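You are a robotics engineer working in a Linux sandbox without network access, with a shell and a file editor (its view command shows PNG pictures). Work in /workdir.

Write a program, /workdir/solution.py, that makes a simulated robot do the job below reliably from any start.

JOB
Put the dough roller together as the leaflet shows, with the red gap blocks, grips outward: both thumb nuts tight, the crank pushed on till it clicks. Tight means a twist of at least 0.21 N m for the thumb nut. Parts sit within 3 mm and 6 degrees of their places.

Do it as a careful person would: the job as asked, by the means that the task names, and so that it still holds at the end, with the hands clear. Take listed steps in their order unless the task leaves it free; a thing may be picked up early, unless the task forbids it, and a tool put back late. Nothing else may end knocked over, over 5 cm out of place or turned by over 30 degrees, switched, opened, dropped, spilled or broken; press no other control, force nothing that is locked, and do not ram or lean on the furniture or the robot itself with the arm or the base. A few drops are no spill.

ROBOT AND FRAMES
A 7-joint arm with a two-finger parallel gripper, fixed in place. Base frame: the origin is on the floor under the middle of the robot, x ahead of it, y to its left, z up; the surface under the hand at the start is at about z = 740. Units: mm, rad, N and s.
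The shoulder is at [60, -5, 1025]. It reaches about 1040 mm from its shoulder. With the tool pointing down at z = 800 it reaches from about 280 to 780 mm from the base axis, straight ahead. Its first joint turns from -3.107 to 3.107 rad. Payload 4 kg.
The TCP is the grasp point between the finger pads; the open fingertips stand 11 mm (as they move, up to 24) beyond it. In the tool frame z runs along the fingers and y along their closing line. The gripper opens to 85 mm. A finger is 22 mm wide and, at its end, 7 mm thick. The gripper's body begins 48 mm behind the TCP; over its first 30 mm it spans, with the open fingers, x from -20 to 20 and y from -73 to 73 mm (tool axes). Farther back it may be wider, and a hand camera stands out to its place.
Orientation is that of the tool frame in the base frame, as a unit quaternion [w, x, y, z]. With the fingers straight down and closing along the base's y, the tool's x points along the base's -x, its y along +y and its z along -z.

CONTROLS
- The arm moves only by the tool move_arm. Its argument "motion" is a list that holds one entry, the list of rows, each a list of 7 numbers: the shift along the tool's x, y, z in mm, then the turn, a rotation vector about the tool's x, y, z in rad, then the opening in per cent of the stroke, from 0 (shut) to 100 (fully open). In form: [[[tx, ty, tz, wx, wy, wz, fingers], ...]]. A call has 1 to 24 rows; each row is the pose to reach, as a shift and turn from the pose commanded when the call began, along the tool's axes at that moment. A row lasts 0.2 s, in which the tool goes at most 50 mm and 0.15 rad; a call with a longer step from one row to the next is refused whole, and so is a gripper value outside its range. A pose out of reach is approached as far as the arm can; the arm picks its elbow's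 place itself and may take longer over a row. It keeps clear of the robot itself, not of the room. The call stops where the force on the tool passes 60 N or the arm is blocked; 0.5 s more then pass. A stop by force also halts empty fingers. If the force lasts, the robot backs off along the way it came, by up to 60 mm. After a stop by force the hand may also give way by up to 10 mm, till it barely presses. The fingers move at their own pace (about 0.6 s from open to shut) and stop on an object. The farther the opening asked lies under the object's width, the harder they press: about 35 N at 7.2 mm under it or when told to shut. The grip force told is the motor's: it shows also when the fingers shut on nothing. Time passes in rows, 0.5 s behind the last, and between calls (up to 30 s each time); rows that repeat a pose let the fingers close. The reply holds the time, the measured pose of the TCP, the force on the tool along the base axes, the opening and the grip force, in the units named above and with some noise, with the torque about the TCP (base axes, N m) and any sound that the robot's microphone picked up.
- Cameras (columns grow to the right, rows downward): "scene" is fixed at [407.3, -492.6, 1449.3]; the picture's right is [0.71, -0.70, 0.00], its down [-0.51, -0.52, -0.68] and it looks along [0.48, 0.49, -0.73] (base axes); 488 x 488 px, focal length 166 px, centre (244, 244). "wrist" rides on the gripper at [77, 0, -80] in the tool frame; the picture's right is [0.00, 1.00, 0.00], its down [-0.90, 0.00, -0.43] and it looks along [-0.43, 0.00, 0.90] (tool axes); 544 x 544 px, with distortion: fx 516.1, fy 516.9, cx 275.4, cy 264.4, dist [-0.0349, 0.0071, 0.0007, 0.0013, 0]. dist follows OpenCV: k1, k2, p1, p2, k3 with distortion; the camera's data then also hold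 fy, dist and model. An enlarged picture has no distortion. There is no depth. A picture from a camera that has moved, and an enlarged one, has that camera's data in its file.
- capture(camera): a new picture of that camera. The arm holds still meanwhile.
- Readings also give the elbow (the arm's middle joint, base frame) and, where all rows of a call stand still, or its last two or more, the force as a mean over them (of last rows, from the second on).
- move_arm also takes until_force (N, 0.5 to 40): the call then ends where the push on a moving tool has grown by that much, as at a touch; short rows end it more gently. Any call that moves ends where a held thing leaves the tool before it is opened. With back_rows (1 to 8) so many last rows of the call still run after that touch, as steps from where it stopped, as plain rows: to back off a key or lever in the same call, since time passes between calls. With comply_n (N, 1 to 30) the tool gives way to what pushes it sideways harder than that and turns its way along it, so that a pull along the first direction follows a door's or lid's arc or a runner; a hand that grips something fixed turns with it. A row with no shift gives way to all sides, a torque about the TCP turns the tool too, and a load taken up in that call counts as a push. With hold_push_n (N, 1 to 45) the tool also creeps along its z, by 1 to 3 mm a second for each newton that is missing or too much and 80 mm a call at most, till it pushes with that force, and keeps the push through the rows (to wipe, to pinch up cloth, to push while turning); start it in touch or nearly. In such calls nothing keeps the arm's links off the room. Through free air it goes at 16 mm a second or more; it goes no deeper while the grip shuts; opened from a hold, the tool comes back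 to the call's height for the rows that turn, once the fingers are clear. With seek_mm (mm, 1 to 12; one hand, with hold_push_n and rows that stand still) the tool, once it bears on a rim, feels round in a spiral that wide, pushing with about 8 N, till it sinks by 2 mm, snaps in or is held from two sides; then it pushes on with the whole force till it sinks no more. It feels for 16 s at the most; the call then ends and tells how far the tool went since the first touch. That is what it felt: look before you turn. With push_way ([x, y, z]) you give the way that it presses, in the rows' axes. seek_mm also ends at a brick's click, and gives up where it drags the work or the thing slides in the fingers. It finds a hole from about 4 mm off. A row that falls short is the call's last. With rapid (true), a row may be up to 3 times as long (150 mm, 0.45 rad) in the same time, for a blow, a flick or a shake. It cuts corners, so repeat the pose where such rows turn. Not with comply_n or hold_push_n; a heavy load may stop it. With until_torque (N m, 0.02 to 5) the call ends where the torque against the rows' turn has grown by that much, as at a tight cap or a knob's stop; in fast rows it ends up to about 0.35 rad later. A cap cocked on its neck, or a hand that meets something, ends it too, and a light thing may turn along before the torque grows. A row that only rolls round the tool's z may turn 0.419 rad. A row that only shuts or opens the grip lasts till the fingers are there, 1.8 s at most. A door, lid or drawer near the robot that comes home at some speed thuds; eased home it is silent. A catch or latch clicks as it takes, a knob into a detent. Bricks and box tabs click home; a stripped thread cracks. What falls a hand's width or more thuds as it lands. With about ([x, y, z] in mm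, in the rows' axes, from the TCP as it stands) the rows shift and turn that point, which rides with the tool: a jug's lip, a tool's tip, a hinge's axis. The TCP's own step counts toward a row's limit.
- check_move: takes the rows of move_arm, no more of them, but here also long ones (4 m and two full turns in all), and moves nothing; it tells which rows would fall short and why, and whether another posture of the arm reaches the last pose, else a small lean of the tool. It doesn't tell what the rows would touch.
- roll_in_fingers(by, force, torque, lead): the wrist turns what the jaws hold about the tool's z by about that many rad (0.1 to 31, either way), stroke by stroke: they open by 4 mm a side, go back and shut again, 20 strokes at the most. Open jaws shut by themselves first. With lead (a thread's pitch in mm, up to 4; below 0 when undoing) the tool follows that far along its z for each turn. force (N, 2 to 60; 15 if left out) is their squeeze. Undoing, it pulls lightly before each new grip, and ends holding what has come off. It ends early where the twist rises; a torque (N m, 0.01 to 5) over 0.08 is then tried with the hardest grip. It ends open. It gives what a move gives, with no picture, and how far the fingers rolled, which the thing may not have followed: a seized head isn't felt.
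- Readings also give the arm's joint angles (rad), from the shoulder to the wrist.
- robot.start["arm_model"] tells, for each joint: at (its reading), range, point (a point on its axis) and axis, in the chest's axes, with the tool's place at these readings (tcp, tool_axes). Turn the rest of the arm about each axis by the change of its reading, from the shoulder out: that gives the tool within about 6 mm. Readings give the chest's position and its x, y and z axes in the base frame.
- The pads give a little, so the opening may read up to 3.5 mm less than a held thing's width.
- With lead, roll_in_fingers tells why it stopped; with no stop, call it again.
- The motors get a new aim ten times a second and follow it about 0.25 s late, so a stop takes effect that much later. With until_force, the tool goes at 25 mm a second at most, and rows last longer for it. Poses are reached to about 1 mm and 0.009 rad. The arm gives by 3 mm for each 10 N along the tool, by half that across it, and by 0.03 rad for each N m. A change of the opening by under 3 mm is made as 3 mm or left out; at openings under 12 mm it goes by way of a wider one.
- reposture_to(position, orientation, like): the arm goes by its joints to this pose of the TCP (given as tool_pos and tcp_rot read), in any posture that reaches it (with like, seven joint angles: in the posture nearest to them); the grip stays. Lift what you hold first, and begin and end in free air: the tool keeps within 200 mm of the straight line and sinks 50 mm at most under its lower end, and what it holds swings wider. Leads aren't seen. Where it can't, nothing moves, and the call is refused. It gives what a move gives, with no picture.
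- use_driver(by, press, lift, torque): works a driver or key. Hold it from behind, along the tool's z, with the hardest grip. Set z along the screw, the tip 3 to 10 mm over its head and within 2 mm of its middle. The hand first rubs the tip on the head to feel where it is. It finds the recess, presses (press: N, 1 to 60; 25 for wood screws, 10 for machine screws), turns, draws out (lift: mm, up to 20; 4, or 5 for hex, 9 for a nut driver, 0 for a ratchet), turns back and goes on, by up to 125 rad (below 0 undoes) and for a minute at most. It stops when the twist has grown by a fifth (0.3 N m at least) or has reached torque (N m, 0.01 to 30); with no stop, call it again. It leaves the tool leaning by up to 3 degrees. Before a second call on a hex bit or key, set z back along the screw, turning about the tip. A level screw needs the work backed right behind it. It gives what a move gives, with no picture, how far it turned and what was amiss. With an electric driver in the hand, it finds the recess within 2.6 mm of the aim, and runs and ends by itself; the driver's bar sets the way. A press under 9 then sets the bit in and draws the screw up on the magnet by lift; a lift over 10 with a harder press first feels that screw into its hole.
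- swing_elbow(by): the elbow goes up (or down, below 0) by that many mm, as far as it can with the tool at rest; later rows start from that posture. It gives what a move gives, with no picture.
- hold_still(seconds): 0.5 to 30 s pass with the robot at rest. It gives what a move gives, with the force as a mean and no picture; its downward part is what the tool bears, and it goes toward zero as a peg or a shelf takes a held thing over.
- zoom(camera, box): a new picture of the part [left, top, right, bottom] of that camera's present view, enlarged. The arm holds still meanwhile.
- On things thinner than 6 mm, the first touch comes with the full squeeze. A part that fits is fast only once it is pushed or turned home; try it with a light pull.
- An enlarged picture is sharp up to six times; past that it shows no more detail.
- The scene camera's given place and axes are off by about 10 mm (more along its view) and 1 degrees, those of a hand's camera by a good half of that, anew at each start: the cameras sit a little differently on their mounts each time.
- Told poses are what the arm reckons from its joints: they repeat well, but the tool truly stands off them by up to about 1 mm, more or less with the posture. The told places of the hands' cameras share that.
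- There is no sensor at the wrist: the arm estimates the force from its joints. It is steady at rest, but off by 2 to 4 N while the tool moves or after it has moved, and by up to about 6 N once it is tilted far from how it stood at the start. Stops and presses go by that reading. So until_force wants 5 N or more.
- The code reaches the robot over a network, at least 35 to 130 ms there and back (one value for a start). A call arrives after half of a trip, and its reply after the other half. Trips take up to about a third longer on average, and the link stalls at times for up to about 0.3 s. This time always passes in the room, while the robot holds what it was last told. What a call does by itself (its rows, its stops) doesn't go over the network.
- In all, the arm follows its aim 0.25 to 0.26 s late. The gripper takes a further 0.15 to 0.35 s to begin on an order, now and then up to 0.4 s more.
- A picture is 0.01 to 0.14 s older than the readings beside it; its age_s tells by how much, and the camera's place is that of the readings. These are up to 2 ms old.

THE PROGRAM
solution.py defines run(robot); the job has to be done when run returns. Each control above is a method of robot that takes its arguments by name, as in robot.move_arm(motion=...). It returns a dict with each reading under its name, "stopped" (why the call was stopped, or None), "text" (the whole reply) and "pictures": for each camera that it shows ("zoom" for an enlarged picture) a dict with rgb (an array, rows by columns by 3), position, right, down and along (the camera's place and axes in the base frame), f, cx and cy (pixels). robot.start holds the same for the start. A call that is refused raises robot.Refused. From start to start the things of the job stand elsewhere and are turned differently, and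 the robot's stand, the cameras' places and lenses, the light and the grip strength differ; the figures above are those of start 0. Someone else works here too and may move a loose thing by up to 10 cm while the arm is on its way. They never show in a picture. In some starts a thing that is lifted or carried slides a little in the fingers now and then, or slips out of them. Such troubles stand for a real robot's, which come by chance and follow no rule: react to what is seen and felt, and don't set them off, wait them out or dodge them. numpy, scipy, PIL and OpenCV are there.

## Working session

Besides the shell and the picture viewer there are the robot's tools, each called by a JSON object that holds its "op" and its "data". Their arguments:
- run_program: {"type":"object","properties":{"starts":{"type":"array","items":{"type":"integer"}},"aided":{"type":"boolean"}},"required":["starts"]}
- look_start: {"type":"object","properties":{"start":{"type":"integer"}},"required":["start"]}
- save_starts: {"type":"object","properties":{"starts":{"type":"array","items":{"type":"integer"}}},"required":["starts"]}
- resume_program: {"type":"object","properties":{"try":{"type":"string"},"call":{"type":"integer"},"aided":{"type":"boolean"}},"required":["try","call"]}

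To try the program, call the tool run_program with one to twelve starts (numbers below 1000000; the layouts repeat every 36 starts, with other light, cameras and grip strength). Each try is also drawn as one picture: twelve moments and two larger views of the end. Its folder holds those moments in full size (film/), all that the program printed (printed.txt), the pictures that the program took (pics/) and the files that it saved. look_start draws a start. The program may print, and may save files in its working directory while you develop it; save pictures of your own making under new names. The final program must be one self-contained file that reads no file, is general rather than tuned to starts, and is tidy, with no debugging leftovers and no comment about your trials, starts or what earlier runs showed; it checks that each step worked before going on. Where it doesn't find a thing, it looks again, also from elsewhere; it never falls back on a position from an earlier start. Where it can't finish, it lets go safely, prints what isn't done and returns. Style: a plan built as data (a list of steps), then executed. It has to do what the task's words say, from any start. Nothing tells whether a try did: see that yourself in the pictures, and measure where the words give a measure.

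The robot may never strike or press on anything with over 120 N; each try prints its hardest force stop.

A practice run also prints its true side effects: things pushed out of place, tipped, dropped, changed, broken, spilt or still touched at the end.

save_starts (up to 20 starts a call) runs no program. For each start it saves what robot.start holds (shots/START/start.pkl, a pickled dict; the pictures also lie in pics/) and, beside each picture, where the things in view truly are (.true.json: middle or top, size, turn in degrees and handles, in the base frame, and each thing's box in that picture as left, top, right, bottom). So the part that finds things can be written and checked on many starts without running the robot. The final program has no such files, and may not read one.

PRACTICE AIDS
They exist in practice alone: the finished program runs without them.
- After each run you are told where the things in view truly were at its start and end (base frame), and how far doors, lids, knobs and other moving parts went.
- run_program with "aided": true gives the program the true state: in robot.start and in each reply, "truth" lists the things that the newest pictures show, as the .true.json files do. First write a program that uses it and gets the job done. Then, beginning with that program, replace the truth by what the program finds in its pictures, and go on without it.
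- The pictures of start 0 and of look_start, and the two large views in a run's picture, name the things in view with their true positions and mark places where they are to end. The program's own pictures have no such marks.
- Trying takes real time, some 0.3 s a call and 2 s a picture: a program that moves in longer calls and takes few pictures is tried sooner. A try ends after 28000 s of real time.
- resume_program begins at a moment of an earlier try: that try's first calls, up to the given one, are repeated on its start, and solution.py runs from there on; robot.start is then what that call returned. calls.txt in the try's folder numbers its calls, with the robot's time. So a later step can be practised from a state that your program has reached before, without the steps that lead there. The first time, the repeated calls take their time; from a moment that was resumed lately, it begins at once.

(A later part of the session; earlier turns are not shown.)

```bash
cd /workdir && cat src/d_things.py src/e_arm.py src/f_bench.py
```

```text
# ---------------------------------------------------------------- kinds of things, and finding them

def ramp(value, none, full):
    return np.clip((value - none) / (full - none), 0, 1)


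def green(view):
    _, warm, yellow = view.hues()
    return ramp(warm, -0.38, -0.55) * ramp(yellow, -0.55, -0.42)


def red(view):
    return ramp(view.hues()[1], 0.35, 0.6)


def blue(view):
    return ramp(view.hues()[2], -0.5, -0.65)


def brass(view):
    light, _, yellow = view.hues()
    return np.maximum(ramp(yellow, 0.3, 0.5), 0.6 * ramp(light, 0.42, 0.5))


def beech(view):
    _, warm, yellow = view.hues()
    return ramp(warm + yellow, 0.13, 0.24) * ramp(warm, 0.45, 0.35) * ramp(yellow, 0.4, 0.3)


def grey(view):
    _, warm, yellow = view.hues()
    return ramp(yellow, -0.08, -0.2) * ramp(yellow, -0.6, -0.45) * ramp(warm, -0.5, -0.38) * ramp(warm, 0, -0.1)


def busy(view, width=2):
    return cv2.dilate(view.edges[0].astype(np.float32), np.ones((width, width), np.uint8))


def wooden(view):
    _, warm, yellow = view.hues()
    return (np.abs(warm) < 0.15) & (np.abs(yellow) < 0.12)


def paper(view):
    return ramp(view.hues()[2], -0.06, -0.14)


def tipped(rolls, pitches=(0,)):
    """A thing's directions that point up when it is rolled and pitched by these angles."""
    return [(turn(Y, pitch) @ turn(X, roll))[2, :3] for roll in rolls for pitch in pitches]


def lying(ups, levels=(TABLE, BOARD)):
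    return list(itertools.product(ups, levels))


# sign: what marks likely places; tint: its colour, if that is steady; period: the turn after which it looks the same;
# rests: the usual ways it lies, as (its direction that points up, the level of its lowest point);
# askew: the directions that may point up where it has fallen on other things; sure: a merit that ends a search
Kind = namedtuple("Kind", "name shape sign tint period rests askew sure", defaults=[(), 0.46])
BLOCK_UPS = [Z, Y, -Y, -Z, X, -X, unit([1, 0, 1.2]), unit([-1, 0, 1.2])]
ROLLER_ASKEW, FLAT_ASKEW = tipped([0], range(-50, 51, 10)), tipped(range(0, 181, 12), range(-24, 25, 12))
KINDS = {kind.name: kind for kind in (
    Kind("leaflet", LEAFLET, green, paper, 360, lying([Z], [TABLE]), sure=0.62),
    Kind("frame", FRAME, green, green, 360, lying([Z], [TABLE])),
    Kind("bridge", BRIDGE, green, green, 360, lying(tipped([0, 29, 75, 180])), FLAT_ASKEW),
    Kind("board", BOARD_SHAPE, busy, None, 180, lying([Z], [TABLE]), sure=0.58),
    Kind("bosses", BOSSES, None, None, 360, []),
    Kind("wooden roller", WOOD, beech, beech, 180, lying([Z]), ROLLER_ASKEW),
    Kind("steel roller", STEEL, grey, grey, 360, lying([Z]), ROLLER_ASKEW, 0.4),
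    Kind("red block", RED, red, red, 360, lying(BLOCK_UPS), [X, -X, *tipped(range(0, 360, 30), range(-60, 61, 30))]),
    Kind("blue block", BLUE, blue, blue, 360, lying([Z, Y, -Y])),
    Kind("thumb nut", NUT, brass, brass, 360, lying(tipped([0, 45, 90, 180])), tipped(range(0, 181, 20))),
    Kind("crank", CRANK, grey, grey, 360, lying([Z, -Z]), tipped(range(0, 360, 20), range(-40, 41, 20))),
    Kind("feed table", FEED, busy, None, 360, lying(tipped([0, *range(42, 123, 10), 180])), FLAT_ASKEW, 0.52))}
CELL = 8
GRID = np.stack(np.meshgrid(np.arange(150, 1100, CELL), np.arange(-750, 750, CELL), [0], indexing="ij"), -1)[:, :, 0]


def from_above(views, sign, levels, others=()):
    """The views' mean of a sign over the grid's cells, at each of the levels."""
    amount, looks = 0, 0.3
    for view in views:
        free = (~view.covered(others)).astype(np.float32)
        pixels = np.vstack([view.pixels(GRID + level * Z) for level in levels]).astype(np.float32)
        amount += cv2.remap(cv2.blur(sign(view).astype(np.float32) * free, (5, 5)), pixels, None, cv2.INTER_LINEAR)
        looks += cv2.remap(free, pixels, None, cv2.INTER_LINEAR)
    return (amount / looks).reshape(len(levels), *GRID.shape[:2])


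def table_top(views):
    """The grid's cells that lie well inside the table's rim."""
    wood = cv2.erode((from_above(views, wooden, [TABLE])[0] > 0.5).astype(np.uint8), np.ones((3, 3), np.uint8))
    cv2.fillConvexPoly(wood, cv2.convexHull(cv2.findNonZero(wood)), 1)
    return cv2.erode(wood, np.ones((5, 5), np.uint8)) > 0


def likely_places(views, kind, levels, others, top, count):
    """Places over the table where the views show most of the kind's sign, the likeliest first."""
    shape = kind.shape
    layers = from_above(views, lambda v: kind.sign(v) * busy(v, 9), levels, others)
    amount = np.array([cv2.GaussianBlur(layer * (top | (shape is LEAFLET)), (0, 0), 0.4 * shape.radius / CELL) for layer in layers])
    places = []
    while len(places) < count and amount.max() > 0.005:
        layer, *cell = np.unravel_index(amount.argmax(), amount.shape)
        places.append(GRID[tuple(cell)] + levels[layer] * Z)
        amount[:, np.linalg.norm((GRID - places[-1])[..., :2], axis=2) < max(0.8 * shape.radius, 25)] = 0
    return places


def best_of(finds, enough=1):
    """The (merit, pose) of most merit, or the first with enough."""
    best = (0, None)
    for found in finds:
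        best = found if found[0] > best[0] else best
        if best[0] > enough:
            break
    return best


def find(views, kind, others, top):
    """The best fitting pose of a kind of thing that lies as usual anywhere in the views, and its merit."""
    span = max(0.65 * kind.shape.radius, 20)
    places = likely_places(views, kind, [TABLE + 10 + kind.shape.high[2] / 3], others, top, 8)
    return best_of((locate(views, kind, kind.rests, place, span, others, keep=3) for place in places), kind.sure)


def find_askew(views, kind, others, masks, top):
    """The same for a thing that may lie on others, at any height and slant."""
    shape, finds = kind.shape, []
    rises = [resting(shape, up, 0, 0, (0, 0))[2] @ np.r_[shape.middle, 1] for up in kind.askew]
    for place in likely_places(views, kind, np.arange(TABLE + 10, TABLE + 160, 8), masks, top, 2):
        levels = place[2] + np.linspace(-1, 0.5, 4) * np.clip(shape.radius / 3, 8, 20)
        rests = [(up, level - rise) for up, rise in zip(kind.askew, rises) for level in levels if level - rise > TABLE - 8]
        finds.append(locate(views, kind, rests, place, max(0.6 * shape.radius, 16), others, masks, keep=10))
    return best_of(finds)


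# ---------------------------------------------------------------- the arm

SHOULDER, UPPER_ARM, FOREARM, HAND_LENGTH = np.array([60, 0, 1025]), 421, 314.3, 309.5
ARM_LENGTH, WRIST_BEND = 731, 114


class Trouble(Exception):
    """A step could not be done this time."""


def wrist_centre(tool):
    return tool[:3, 3] - HAND_LENGTH * tool[:3, 2] - SHOULDER


def reach_left(tool):
    """How much farther (mm) the arm could stretch or fold with the tool at this pose."""
    stretch = np.linalg.norm(wrist_centre(tool))
    return min(ARM_LENGTH - stretch, stretch - 290)


def forearm(tool):
    """The elbow, taken to stand straight up, and the wrist."""
    centre = wrist_centre(tool)
    stretch, out = np.linalg.norm(centre), unit(centre)
    along = np.clip((stretch ** 2 + UPPER_ARM ** 2 - FOREARM ** 2) / (2 * stretch), -UPPER_ARM, UPPER_ARM)
    return SHOULDER + along * out + np.sqrt(UPPER_ARM ** 2 - along ** 2) * unit(Z - out[2] * out), SHOULDER + centre


def reachable(tool, spare=0):
    elbow, wrist = forearm(tool)
    return reach_left(tool) > spare and angle(wrist - elbow, tool[:3, 2]) < WRIST_BEND


def lean_of(tool):
    return angle(tool[:3, 2], -Z)


def roll_of(tool):
    """About the last joint's angle (degrees) with the elbow up: 0 has the camera on the far side."""
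    upright = swing(tool[:3, 2], -Z) @ tool
    return (heading(upright[:3, 0]) - heading(wrist_centre(tool)) + 180) % 360 - 180


def tool_at(at, pointing, roll):
    tool = shift(at) @ swing(-Z, pointing)
    way = heading(np.asarray(at) - HAND_LENGTH * unit(pointing) - SHOULDER)
    return tool @ turn(Z, way + roll + 180) @ DOWN


def within_reach(tool, spare=6):
    """The pose drawn toward the shoulder, level, till the arm reaches it."""
    centre = wrist_centre(tool)
    excess = np.linalg.norm(centre[:2]) - np.sqrt(max((ARM_LENGTH - spare) ** 2 - centre[2] ** 2, 0))
    return shift(-max(excess, 0) * unit(centre * (1, 1, 0))) @ tool


def between(A, B, mm, degrees):
    """Poses from A (left out) to B in even steps of at most that size."""
    distance, turned = gap(A, B)
    count = max(1, int(np.ceil(max(distance / mm, turned / degrees))))
    return [nudged(A, offset(A, B) * k / count) for k in range(1, count + 1)]


def dense(path, mm, degrees):
    return [T for A, B in zip(path, path[1:]) for T in between(A, B, mm, degrees)]


def sweep(start, start_roll, goal):
    """Poses some 25 mm or 10 degrees apart from start to goal, on which the last joint keeps off its ends."""
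    roll = roll_of(goal)
    if abs(roll) > 165 and roll * start_roll < 0:
        roll -= 360 * np.sign(roll)
    a, b = start[:3, 3], goal[:3, 3]
    count = int(max(abs(roll - start_roll) / 10, np.linalg.norm((b - a)[:2]) / 25, angle(start[:3, 2], goal[:3, 2]) / 10)) + 1
    return [tool_at(a + s * (b - a), (1 - s) * start[:3, 2] + s * goal[:3, 2], start_roll + s * (roll - start_roll))
            for s in np.linspace(0, 1, count + 1)]


def thinned(path, mm=1.5, degrees=1.5):
    """The path without the poses that lie on the line between those that are kept."""
    A, B = path[0], path[-1]
    whole, scale = offset(A, B), np.repeat([1 / mm, np.degrees(1) / degrees], 3)
    steps = np.array([offset(A, T) for T in path]) * scale
    shares = np.clip(steps @ (whole * scale) / max((whole * scale) @ (whole * scale), 1e-9), 0, 1)
    misses = np.linalg.norm(steps - np.outer(shares, whole * scale), axis=1)
    k = int(misses.argmax()) if misses.max() > 1 else len(path) // 2
    if len(path) < 3 or misses.max() <= 1 and gap(A, B)[1] < 90:
        return [A, B]
    return thinned(path[:k + 1], mm, degrees)[:-1] + thinned(path[k:], mm, degrees)


class Arm:
    """The robot's controls in terms of tool poses in the base frame. `aim` is the pose last commanded."""

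    def __init__(self, robot):
        self.robot, self.asked, self.heard = robot, STROKE, []
        self.take(robot.start)

    def take(self, reply, aim=None):
        w, x, y, z = reply["tcp_rot"]
        self.tool = pose(Rotation.from_quat([x, y, z, w]).as_matrix(), reply["tool_pos"])
        self.opening, self.force = reply["gripper_width"], np.array(reply["wrist_force"])
        self.aim = self.tool if aim is None or reply["stopped"] or "commanded pose" in reply["text"] else aim
        self.heard += [line for line in reply["text"].splitlines() if line.startswith("heard")]
        self.reply = reply
        return reply

    @property
    def roll(self):
        roll = roll_of(self.tool)
        return roll + 360 * round((np.degrees(self.reply["joint angles"][6]) - roll) / 360)

    def rows(self, poses):
        rows, last = [], np.zeros(3)
        for T in poses:
            step = inv(self.aim) @ T
            short = rotvec(step)
            last = min(short, short - 2 * np.pi * unit(short), key=lambda w: np.linalg.norm(w - last))
            rows.append([*map(float, step[:3, 3]), *map(float, last), 100 * self.asked / STROKE])
        return [rows]

    def reaches(self, poses):
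        paths = (thinned([self.aim, *poses], size, size)[1:] for size in (1.5, 4, 8, 16, 32, 64))
        try:
            reply = self.robot.check_move(motion=self.rows(next(path for path in paths if len(path) <= 24)))
        except self.robot.Refused:
            return False
        return "fall short" not in reply["text"]

    def follow(self, poses, mm=45, degrees=8, **options):
        """Moves through the poses; tells whether the arm was stopped on the way."""
        steps = dense([self.aim, *poses], mm, degrees)
        for part in np.array_split(steps, -(-len(steps) // 20)):
            steps = dense([self.aim, part[0]], 48, 8.4) + list(part[1:])
            if self.take(self.robot.move_arm(motion=self.rows(steps), **options), part[-1])["stopped"]:
                return True
            if gap(self.tool, part[-1])[0] > 12:
                return True
        return False

    def go(self, *poses, mm=45):
        """Moves through free air."""
        if self.follow(poses, mm):
            raise Trouble((self.reply["stopped"] or "a pose was out of reach").split(";")[0])

    def grip(self, opening):
        self.asked = float(np.clip(opening, 0, STROKE))
        self.take(self.robot.move_arm(motion=self.rows([self.aim] * 2)), self.aim)

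    def rest(self, seconds=0.5):
        self.take(self.robot.hold_still(seconds=seconds), self.aim)

    def reposture(self, tool):
        x, y, z, w = Rotation.from_matrix(tool[:3, :3]).as_quat()
        like = [-np.radians(heading(wrist_centre(tool))), 0.5, 0, 1.3, 0, 1.3, np.radians(np.clip(roll_of(tool), -170, 170))]
        try:
            self.take(self.robot.reposture_to(position=tool[:3, 3].tolist(), orientation=[float(v) for v in (w, x, y, z)],
                                              like=[float(v) for v in like]))
        except self.robot.Refused as refusal:
            raise Trouble(f"the arm found no way ({refusal})") from None


# ---------------------------------------------------------------- what stands on the table, and ways round it

class Thing:
    """A thing that has been seen. Once it is built in, `seat` is its pose in the frame's axes."""

    def __init__(self, kind, T):
        self.kind, self.name, self.shape = kind, kind.name, kind.shape
        self.pose, self.seat, self.fast = T, None, False

    @property
    def middle(self):
        return apply(self.pose, self.shape.middle)


class Bench:
    def __init__(self):
        self.things, self.top = [], None

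    def named(self, name):
        return [thing for thing in self.things if thing.name == name]

    @property
    def frame(self):
        return self.named("frame")[0]

    def others(self, *skip):
        return [(thing.shape, thing.pose) for thing in self.things if thing not in skip]

    def lookalikes(self, thing):
        """The other things that could be taken for this one by their colour."""
        return [(other.shape, other.pose) for other in self.things
                if other is not thing and (other.shape is LEAFLET or other.kind.tint is thing.kind.tint)]

    def move_frame(self, T):
        self.frame.pose = T
        for thing in self.things:
            if thing.seat is not None:
                thing.pose = T @ thing.seat

    def room(self, shape, T, skip=(), far=12):
        """How far a shape at this pose is from the table and the things on it, up to `far` mm."""
        least = min(far, lowest(shape, T) - TABLE)
        for other, U in self.others(*skip):
            if least > 0:
                least = clearance(shape, T, other, U, least)
        return least

    def hand_room(self, tool, opening, skip=(), far=12):
        """The same for the hand and forearm; only the fingers may touch the things to skip."""
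        least = self.room(WRIST, tool, (), far + 3) - 3
        for leaflet in self.named("leaflet"):
            least = min(least, LEAFLET.distance(apply(inv(leaflet.pose), np.linspace(*forearm(tool), 12))).min() - 55)
        return self.room(fingers(opening), tool, skip, least) if least > 0 else least

    def carry_room(self, tool, opening, load, far=12):
        """The same for the hand with its load, which is None or a thing and its pose in the tool's axes."""
        if load is None:
            return self.hand_room(tool, opening, (), far)
        thing, held = load
        kept, self.things = self.things, [other for other in self.things if other is not thing]
        least = self.room(thing.shape, tool @ held, (), self.hand_room(tool, opening, (), far))
        self.things = kept
        return least

    def clear(self, path, opening, load):
        """Whether the hand and its load keep clear along a path: by 9 mm, or less where its ends are tight."""
        ends = [(T[:3, 3], self.carry_room(T, opening, load) - 1) for T in (path[0], path[-1])]
        for T in dense(path, 14, 7):
            need = min(9, *(least + 0.04 * np.linalg.norm(T[:3, 3] - at) for at, least in ends))
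            if not reachable(T, -3) or self.carry_room(T, opening, load) < need:
                return False
        return True

    def hop(self, poses, floor, opening, load):
        """The poses, each at the least height over `floor` at which it and its neighbours are well clear."""
        def raised(T, z):
            return within_reach(shift(0, 0, z - T[2, 3]) @ T, 2)

        heights = [next((z for z in np.arange(floor, 1260, 14) if self.carry_room(raised(T, z), opening, load, 16) > 15), 1260)
                   for T in poses]
        heights = np.array([max(heights[max(k - 1, 0):k + 2]) for k in range(len(poses))])
        heights = np.minimum(np.maximum.accumulate(heights), np.maximum.accumulate(heights[::-1])[::-1])
        return [raised(T, z) for T, z in zip(poses, heights)]

    def routes(self, start, roll, goal, opening, load=None):
        """Clear ways from one pose of the tool to another, low ones first; each is a list of legs."""
        if load is None:
            straight = [start, *sweep(start, roll, goal)[1:-1], goal]
            if self.clear(straight, opening, load):
                yield [straight[1:]]

        def backed(T, along, outward):
            centre = T[:3, 3] if load is None else apply(T @ load[1], load[0].shape.middle)
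            away = (centre - self.frame.middle) * (1, 1, 0) if outward else 0 * Z
            return shift(outward * unit(away) * (np.linalg.norm(away) < 170)) @ T @ shift(0, 0, -along) if T[2, 3] < 1000 else T

        lowest_end = min(start[2, 3], goal[2, 3])
        backs = [(0, 0), *[(0, 50)] * len(self.named("frame")), (90, 0), (180, 0)]
        for floor, back in itertools.product((lowest_end + 12, max(lowest_end + 60, 980)), backs):
            first, last = backed(start, *back), backed(goal, *back)
            over = self.hop(sweep(first, roll, last), floor, opening, load)
            if over[0][2, 3] < first[2, 3]:
                over[0] = first
            if over[-1][2, 3] < last[2, 3]:
                over[-1] = last
            legs = [[first], over[:1], over[1:], [last], [goal]]
            legs = [leg for leg, before in zip(legs, [[start]] + legs) if max(gap(before[-1], leg[-1])) > 0.5]
            if self.clear([start] + sum(legs, []), opening, load):
                yield legs
```

```bash
cd /workdir && cat src/g_grasps.py src/h_scout.py
```

```text
# ---------------------------------------------------------------- grasps, and choosing among them

# tool: the tool's pose in the part's axes
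Grasp = namedtuple("Grasp", "tool width cost")
# part: a pose of the part; it comes and goes along `way` for `mouth` mm; lean: the most that the tool may lean there;
# early: how far the part has still to slide by itself from there
Spot = namedtuple("Spot", "part way mouth cost lean early", defaults=(Z, 20, 0, 80, 0))
# opening: that of the open fingers; back: where the open hand comes from or goes to
Hold = namedtuple("Hold", "cost spot tool opening back")


def pinch(point, closing, pointing, width, depth, cost=0):
    """The two grasps (camera on either side) whose fingertips stand `depth` mm beyond the point."""
    at = np.asarray(point, float) + (depth - fingertip(width)) * pointing
    return [Grasp(pose(np.c_[np.cross(y, pointing), y, pointing], at), width, cost) for y in (closing, -closing)]


def downward(axis, degrees):
    return -turn(axis, degrees)[:3, 2]


def all_round(point, closing, width, step, depths, cost, asides=(0,)):
    """Grasps on one closing line from all its sides, with the pads `asides` mm off it."""
    grasps = []
    for degrees, depth, aside in itertools.product(range(0, 360, step), depths, asides):
        pointing = turn(closing, degrees)[:3, :3] @ np.roll(closing, 1)
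        grasps += pinch(point + aside * np.cross(closing, pointing), closing, pointing, width, depth, cost - depth + abs(aside))
    return grasps


def roller_grasps():
    return [g for x, pitch in itertools.product((0.5, -22, 23), range(-32, 33, 8))
            for g in pinch((x, 0, 0), Y, downward(Y, pitch), 36, 10, abs(x))]


def block_grasps():
    grasps = []
    for pitch, out in itertools.product(range(-20, 71, 10), (0, 3.5)):
        sin, cos = np.sin(np.radians(pitch)), np.cos(np.radians(pitch))
        z = 12 + 7 * abs(sin)
        x = 5.5 + out + (11 * cos if pitch >= 0 else (11 - (27.9 - z) * sin) / cos)
        grasps += pinch((x, 0, z), Y, downward(Y, pitch), 14, 0, 1.5 * out)
    return (grasps + all_round((0, 0, 16), X, 32, 10, (3, 7), 12) + all_round((0, 0, 16), X, 32, 10, (3,), 12, (-6, 6))
            + all_round((1.7, 0, 14), Y, 19.8, 15, (4,), 30, (-5, 5)) + all_round((-3, 0, 14), Z, 27.9, 15, (3,), 20))


def bar_grasps(point, width, depth, rolls, pitches):
    """Grasps across a round bar that runs along x."""
    return [g for pitch, roll in itertools.product(pitches, rolls)
            for g in pinch(point, turn(X, roll)[:3, 1], turn(X, roll)[:3, :3] @ downward(Y, pitch), width, depth)]


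def bridge_grasps():
    return bar_grasps((0, 0, 7), 13.8, 6, range(-180, 180, 15), range(-30, 31, 10))


def crank_grasps():
    return bar_grasps((15, 37, 0), 21.4, 7, range(-180, 180, 20), range(-30, 31, 10))


def nut_grasps():
    upright = [g for pitch in (0, 2, 4, 6) for g in pinch((0, 0, 11), Y, downward(Y, pitch), 29.5, 3, 8 * pitch)]
    return upright + all_round((0, 0, 10), Y, 29.5, 10, (3,), 10, (-6, 0, 6))[::2]


def feed_grasps():
    grasps = all_round((SOCKET_X, 0, 42), X, 8, 15, (6,), 40)
    for roll, y in itertools.product(range(-90, 91, 10), (-16, -8, 0, 8, 16)):
        sin, cos = abs(np.sin(np.radians(roll))), np.cos(np.radians(roll))
        if y * roll <= 0:
            grasps += pinch((55.5, y, 64.8 + max(8 * sin, 11 * sin - 3 * cos)), X, downward(X, roll), 4.6, 0,
                            0.1 * abs(y + 16 * np.sin(np.radians(roll))))
    return grasps


def spun(axis, step):
    return [turn(axis, a) for a in range(0, 360, step)]


# twins: turns that leave the part as it is; parks: its directions that point up where it is put down for a new grasp
Handling = namedtuple("Handling", "grasps twins parks")
HANDLING = {
    "steel roller": Handling(roller_grasps, spun(X, 10), [Z]),
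    "wooden roller": Handling(roller_grasps, [a @ b for a in spun(Z, 180) for b in spun(X, 10)], [Z]),
    "red block": Handling(block_grasps, [np.eye(4)], [Z, Y, -Y]),
    "bridge": Handling(bridge_grasps, spun(Z, 180), tipped([29, 90])),
    "thumb nut": Handling(nut_grasps, spun(Z, 20), [Z, X]),
    "feed table": Handling(feed_grasps, spun(Z, 180), tipped([68.5])),
    "crank": Handling(crank_grasps, [np.eye(4)], [Z, -Z])}


@lru_cache(None)
def grasps_of(name):
    """The part's grasps in which only the pads touch it."""
    shape = KINDS[name].shape
    return [g for g in HANDLING[name].grasps() if clearance(fingers(g.width + 2), g.tool, shape, np.eye(4)) > 0.3
            and clearance(WRIST, g.tool, shape, np.eye(4)) > 3]


def strain(tool):
    """A cost for poses that are hard on the arm."""
    return (lean_of(tool) / 20) ** 2 + (max(abs(roll_of(tool)) - 60, 0) / 50) ** 2 + (max(30 - reach_left(tool), 0) / 12) ** 2


def best_hold(bench, thing, spots, grasp):
    """The best way to have the part in this grasp at any of the spots, or None."""
    options = []
    for spot in spots:
        tool = spot.part @ grasp.tool
        if (lean_of(tool) < spot.lean and lowest(WRIST, tool) > TABLE + 4 and abs(roll_of(tool)) < 166
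                and reachable(tool) and reachable(shift(spot.way * spot.mouth) @ tool)):
            options.append((spot.cost + strain(tool), spot, tool))
    best, lay = None, thing.pose
    for cost, spot, tool in sorted(options, key=lambda option: option[0]):
        if best is None or cost < best.cost:
            hold = free_hold(bench, thing, spot, tool, grasp.width)
            if hold is not None and (best is None or cost + hold.cost < best.cost):
                best = hold._replace(cost=cost + hold.cost)
    thing.pose = lay
    return best


def free_hold(bench, thing, spot, tool, width):
    """How the hand can come to and go from the part at this spot; the cost tells how tight that is."""
    least = 8
    for out in np.linspace(0, spot.mouth, int(spot.mouth / 20) + 2):
        thing.pose = shift(spot.way * out) @ spot.part
        least = min(least, bench.hand_room(shift(spot.way * out) @ tool, width, [thing], least))
        if least < 1.2:
            return None
    thing.pose, holds = spot.part, []
    for spread, away in itertools.product((18, 9), (-tool[:3, 2], Z)):
        room, back = least, shift(55 * away) @ tool
        for T in [tool] + between(tool, back, 19, 10):
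            room = min(room, bench.hand_room(T, width + spread, [thing], room)) if room >= 1.2 else room
        if room >= 1.2 and reachable(back):
            holds.append(Hold(16 / room + (18 - spread) / 3, spot, tool, width + spread, back))
            if room == least:
                break
    return min(holds, key=lambda hold: hold.cost, default=None)


def ways_out(bench, thing):
    """Spots for the part as it lies: straight up if it comes free that way, else to the sides where it does."""
    def spot(way):
        for out in range(5, 170, 5):
            room = bench.room(thing.shape, shift(way * out) @ thing.pose, [thing])
            if room < least:
                return []
            if room > 7 and out >= 20:
                return [Spot(thing.pose, way, out, out / 20)]
        return []

    least = min(bench.room(thing.shape, thing.pose, [thing]), 0) - 1.5
    sides = [turn(Z, yaw)[:3, :3] @ unit([1, 0, rise]) for yaw in range(0, 360, 30) for rise in (2, 0.7, 0.15)]
    return spot(Z) or sorted(sum(map(spot, sides), []), key=lambda s: s.mouth)[:6] or [Spot(thing.pose, Z, 80)]


def parking_spots(bench, thing):
    """Spots in free, handy places of the table where the part could be put down."""
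    shape, handling = thing.shape, HANDLING[thing.name]
    cells = GRID[::3, ::3][cv2.erode(bench.top.astype(np.uint8), np.ones((15, 15), np.uint8))[::3, ::3] > 0]
    places = []
    for level in (TABLE, BOARD):
        points = cells + (level + 14) * Z
        free, edge = np.full(len(points), 130.0), np.full(len(points), -1e3)
        for other in bench.things:
            local = apply(inv(other.pose), points)
            if other.name == "board":
                edge = np.maximum(edge, (BOARD_SHAPE.high - np.abs(local))[:, :2].min(1))
            elif other is not thing:
                free = np.minimum(free, other.shape.distance(local))
        edge *= 1 if level == BOARD else -1
        out = np.linalg.norm((points - SHOULDER)[:, :2], axis=1)
        score = free - 0.3 * np.abs(out - 520) - 0.08 * np.linalg.norm(points - thing.middle, axis=1)
        fits = (free > shape.radius + 12) & (edge > shape.radius + 6)
        places += [(s, p, level) for s, p in zip(score[fits], points[fits])]
    chosen = []
    for _, point, level in sorted(places, key=lambda place: -place[0]):
        if len(chosen) < 3 and all(np.linalg.norm(point - other) > 110 for other, _ in chosen):
            chosen.append((point, level))
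    return [Spot(resting(shape, up, level + 2, yaw, point), early=2) for point, level in chosen for up in handling.parks
            for yaw in range(0, 360, 360 if shape is NUT and up[2] == 1 else 40)]


def twinned(thing, spots):
    return [spot._replace(part=spot.part @ twin) for spot in spots for twin in HANDLING[thing.name].twins]


class Planner:
    """Finds the cheapest chain of carries that takes a part to its seat, by way of the table if need be.

    `holds` has a row for each site (where the part lies, its seat, places to park it) and a column for each grasp."""

    def __init__(self, bench, thing, seats):
        self.bench, self.thing, self.grasps = bench, thing, grasps_of(thing.name)
        self.holds = [self.holds_at(ways_out(bench, thing)), self.holds_at(seats)]
        self.parked = False

    def holds_at(self, spots):
        spots = twinned(self.thing, spots)
        return [best_hold(self.bench, self.thing, spots, grasp) for grasp in self.grasps]

    def first_carry(self):
        """The grasp's number and the site's (1 is the seat) for the first carry, or None."""
        costs = np.array([[np.inf if hold is None else hold.cost + grasp.cost / 2 for hold, grasp in zip(holds, self.grasps)]
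                          for holds in self.holds])
        if not self.parked and costs.sum(0).min() > 60 and np.isfinite(costs).any(1).all():
            self.holds += [self.holds_at([spot]) for spot in parking_spots(self.bench, self.thing)]
            self.parked = True
            return self.first_carry()
        carries = np.array([(row + costs).min(1) for row in costs]) + 25
        left = np.where(np.arange(len(costs)) == 1, 0, np.inf)
        for _ in range(3):
            left = np.minimum(left, (carries + left).min(1))
        site = 1 + int((carries[0] + left)[1:].argmin())
        return (int((costs[0] + costs[site]).argmin()), site) if np.isfinite(carries[0, site] + left[site]) else None


# ---------------------------------------------------------------- moving about and looking

STOCK = [("leaflet", 1), ("frame", 1), ("bridge", 1), ("board", 2), ("wooden roller", 1), ("steel roller", 1),
         ("red block", 2), ("blue block", 2), ("thumb nut", 2), ("crank", 1), ("feed table", 1)]
SEEN = 0.36


class Scout:
    """Moves the arm through free air, and keeps the bench up to date from the hand camera."""

    def __init__(self, robot):
        self.robot, self.arm, self.bench = robot, Arm(robot), Bench()
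        self.camera = Camera(robot.start["pictures"]["wrist"], self.arm.tool)
        self.load, self.width, self.origin = None, 0, None

    def route(self, goal):
        arm = self.arm
        routes = self.bench.routes(arm.aim, arm.roll, goal, arm.opening, self.load)
        return next((legs for legs in itertools.islice(routes, 4) if not legs or arm.reaches(sum(legs, []))), None)

    def travel(self, goal):
        legs = self.route(goal)
        for leg in legs or ():
            self.arm.go(*thinned([self.arm.aim, *leg])[1:], mm=45 if self.load is None else 32)
        return legs is not None

    def look(self, point=None, radius=1e4):
        if self.load is not None:
            self.load[0].pose = self.arm.tool @ self.load[1]
        window = self.camera.window(self.arm.tool, self.arm.tool[:3, 3] if point is None else point, radius)
        picture = self.robot.zoom(camera="wrist", box=window)["pictures"]["zoom"]
        return View(picture, self.camera, self.arm.tool, self.arm.opening)

    def survey(self, ahead=0):
        """Pictures of the whole table from above."""
        views, side = [], np.sign(self.arm.tool[1, 3] + 0.01)
        for k, y in enumerate((310 * side, 0, -310 * side)):
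            for x, z, lean in [(640, 1290, 10), (560, 1270, 40)][::-1 if k == 1 else 1]:
                for more in (0, 6, 12):
                    tool = turn(Y, -lean - more) @ turn(Z, 180) @ DOWN
                    if self.travel(shift((x + ahead - 5 * more, y, z) - (tool @ self.camera.on_tool)[:3, 3]) @ tool):
                        views.append(self.look())
                        break
        if not views:
            raise Trouble("the arm can't get over the table")
        return views

    def viewpoints(self, point, distance, eyes, target):
        """Poses of the tool that aim the camera at the point from other sides than `eyes`, the handiest first."""
        out, options = unit((point - SHOULDER) * (1, 1, 0)), []
        marks = apply(target.pose, target.shape.core)
        for lean, roll in itertools.product((0, 12, 24, 36), range(-150, 151, 30)):
            tool = tool_at(point, out * np.sin(np.radians(lean)) - Z * np.cos(np.radians(lean)), roll)
            camera = tool @ self.camera.on_tool @ self.camera.mount
            eye = point - distance * camera[:3, 2]
            tool = shift(eye - camera[:3, 3]) @ tool
            if (14 < angle(eye - point, Z) < 50 and all(angle(eye - point, e - point) > 30 for e in eyes)
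                    and reachable(tool, 4)):
                hidden = np.any([shape.hides(apply(inv(T), eye), apply(inv(T), marks), -0.5)
                                 for shape, T in self.bench.others(target)] or [marks[:, 0] * 0], axis=0).mean()
                options.append((lean + 0.15 * abs(roll - self.arm.roll) + 0.1 * abs(roll) + 150 * hidden, tool))
        tools = (tool for _, tool in sorted(options, key=lambda option: option[0]))
        return (tool for tool in tools if self.bench.hand_room(tool, self.arm.opening, far=20) > 18)

    def views_of(self, thing, count=2, distance=270, radius=None, eyes=()):
        views = []
        for _ in range(count):
            tools = self.viewpoints(thing.middle, distance, [*eyes, *(view.eye for view in views)], thing)
            if any(map(self.travel, itertools.islice(tools, 8))):
                views.append(self.look(thing.middle, radius or thing.shape.radius + 28))
        if not views:
            raise Trouble(f"the camera can't get a view of the {thing.name}")
        return views

    def take_stock(self):
        """Surveys the table, calibrates the camera on the fingers and the frame, and finds all things."""
        bench, views = self.bench, self.survey()
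        find_pads(views[::2])
        self.camera.table[:] = np.median(np.concatenate([view.tones[~view.covered()] for view in views]), 0)
        bench.top, spare = table_top(views), [-70, 50]
        for name, count in STOCK:
            for _ in range(count):
                score, T = find(views, KINDS[name], bench.others(), bench.top)
                while score < SEEN and spare:
                    views += self.survey(spare.pop())
                    score, T = find(views, KINDS[name], bench.others(), bench.top)
                note("stock", name, score, T)  # dev
                if score >= SEEN:
                    bench.things.append(Thing(KINDS[name], T))
            if name == "frame":
                if not bench.named("frame"):
                    raise Trouble("the frame was not found")
                close = self.views_of(bench.frame, 4, 370, 160)
                bench.frame.pose = calibrate(self.camera.mount, views, close, FRAME, level(bench.frame.pose))
                note("calibrated", offset(np.eye(4), self.camera.mount), agreement(close, FRAME, bench.frame.pose))  # dev
        guesses = [board.pose @ twin for board in bench.named("board") for twin in spun(Z, 180)]
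        if guesses:
            bench.things.append(Thing(KINDS["bosses"], max(guesses, key=lambda T: agreement(views, BOSSES, T))))

    def find_again(self, thing):
        """Looks for a thing that isn't where it was: first round about, then all over the table."""
        bench, kind = self.bench, thing.kind
        others, best = bench.others(thing), (0, None)
        for looks in (lambda: self.views_of(thing, 3, 400, 1e4), self.survey, lambda: self.survey(-70)):
            views = looks()
            best = best_of([best, find(views, kind, others, bench.top)])
            note("find again", thing.name, *best)  # dev
            if best[0] < kind.sure + 0.1:
                best = best_of([best, find_askew(views, kind, others, bench.lookalikes(thing), bench.top)])
                note("find askew", thing.name, *best)  # dev
            if best[0] >= SEEN:
                break
        if best[0] < SEEN / 2:
            raise Trouble(f"the {thing.name} was not found")
        thing.pose = best[1]

    def inspect(self, thing):
        """Measures a loose part from close by."""
        kind, others = thing.kind, self.bench.others(thing)
        for _ in range(3):
            views = self.views_of(thing)
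            rests = [*kind.rests, (thing.pose[2, :3], lowest(kind.shape, thing.pose))]
            score, T = locate(views, kind, rests, thing.middle, 22, others, self.bench.lookalikes(thing))
            note("inspect", thing.name, score, T)  # dev
            if score > 0.4:
                if kind.shape is STEEL:
                    T = max((T @ twin for twin in spun(Z, 180)), key=lambda U: agreement(views, SPLINE, U, others))
                thing.pose = fit(views, kind.shape, T, others, (2, 1.2, 0.8, 0.6))
                show(views, [(kind.shape, thing.pose)], others)  # dev
                return
            self.find_again(thing)
        raise Trouble(f"the {thing.name} could not be made out")

    def measure_frame(self, views):
        """Fits the frame to the views; tells whether they bear it out."""
        frame = self.bench.frame
        others = self.bench.others(frame)
        T = fit(views, FRAME, frame.pose, others, prior=near(frame.pose, (6, 6, 1), (0.15, 0.15, 3)))
        score = agreement(views, FRAME, T, others)
        note("frame", score, offset(frame.pose, T))  # dev
        if score > 0.33:
            self.bench.move_frame(T)
        return score > 0.33

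    def follow_frame(self):
        """Finds the frame anew after it has been moved."""
        frame = self.bench.frame
        loose = [(thing.shape, thing.pose) for thing in self.bench.things if thing.seat is None and thing is not frame]
        score, T = find(self.views_of(frame, 2, 450, 1e4), frame.kind._replace(tint=None), loose, self.bench.top)
        note("follow frame", score, T)  # dev
        if score < 0.3:
            raise Trouble("the frame was not found")
        self.bench.move_frame(level(T))
        self.measure_frame(self.views_of(frame, 2, 370, 160))


def level(T):
    """The pose set flat on the table."""
    return shift(*T[:2, 3], TABLE) @ turn(Z, heading(T[:3, 0]))
```

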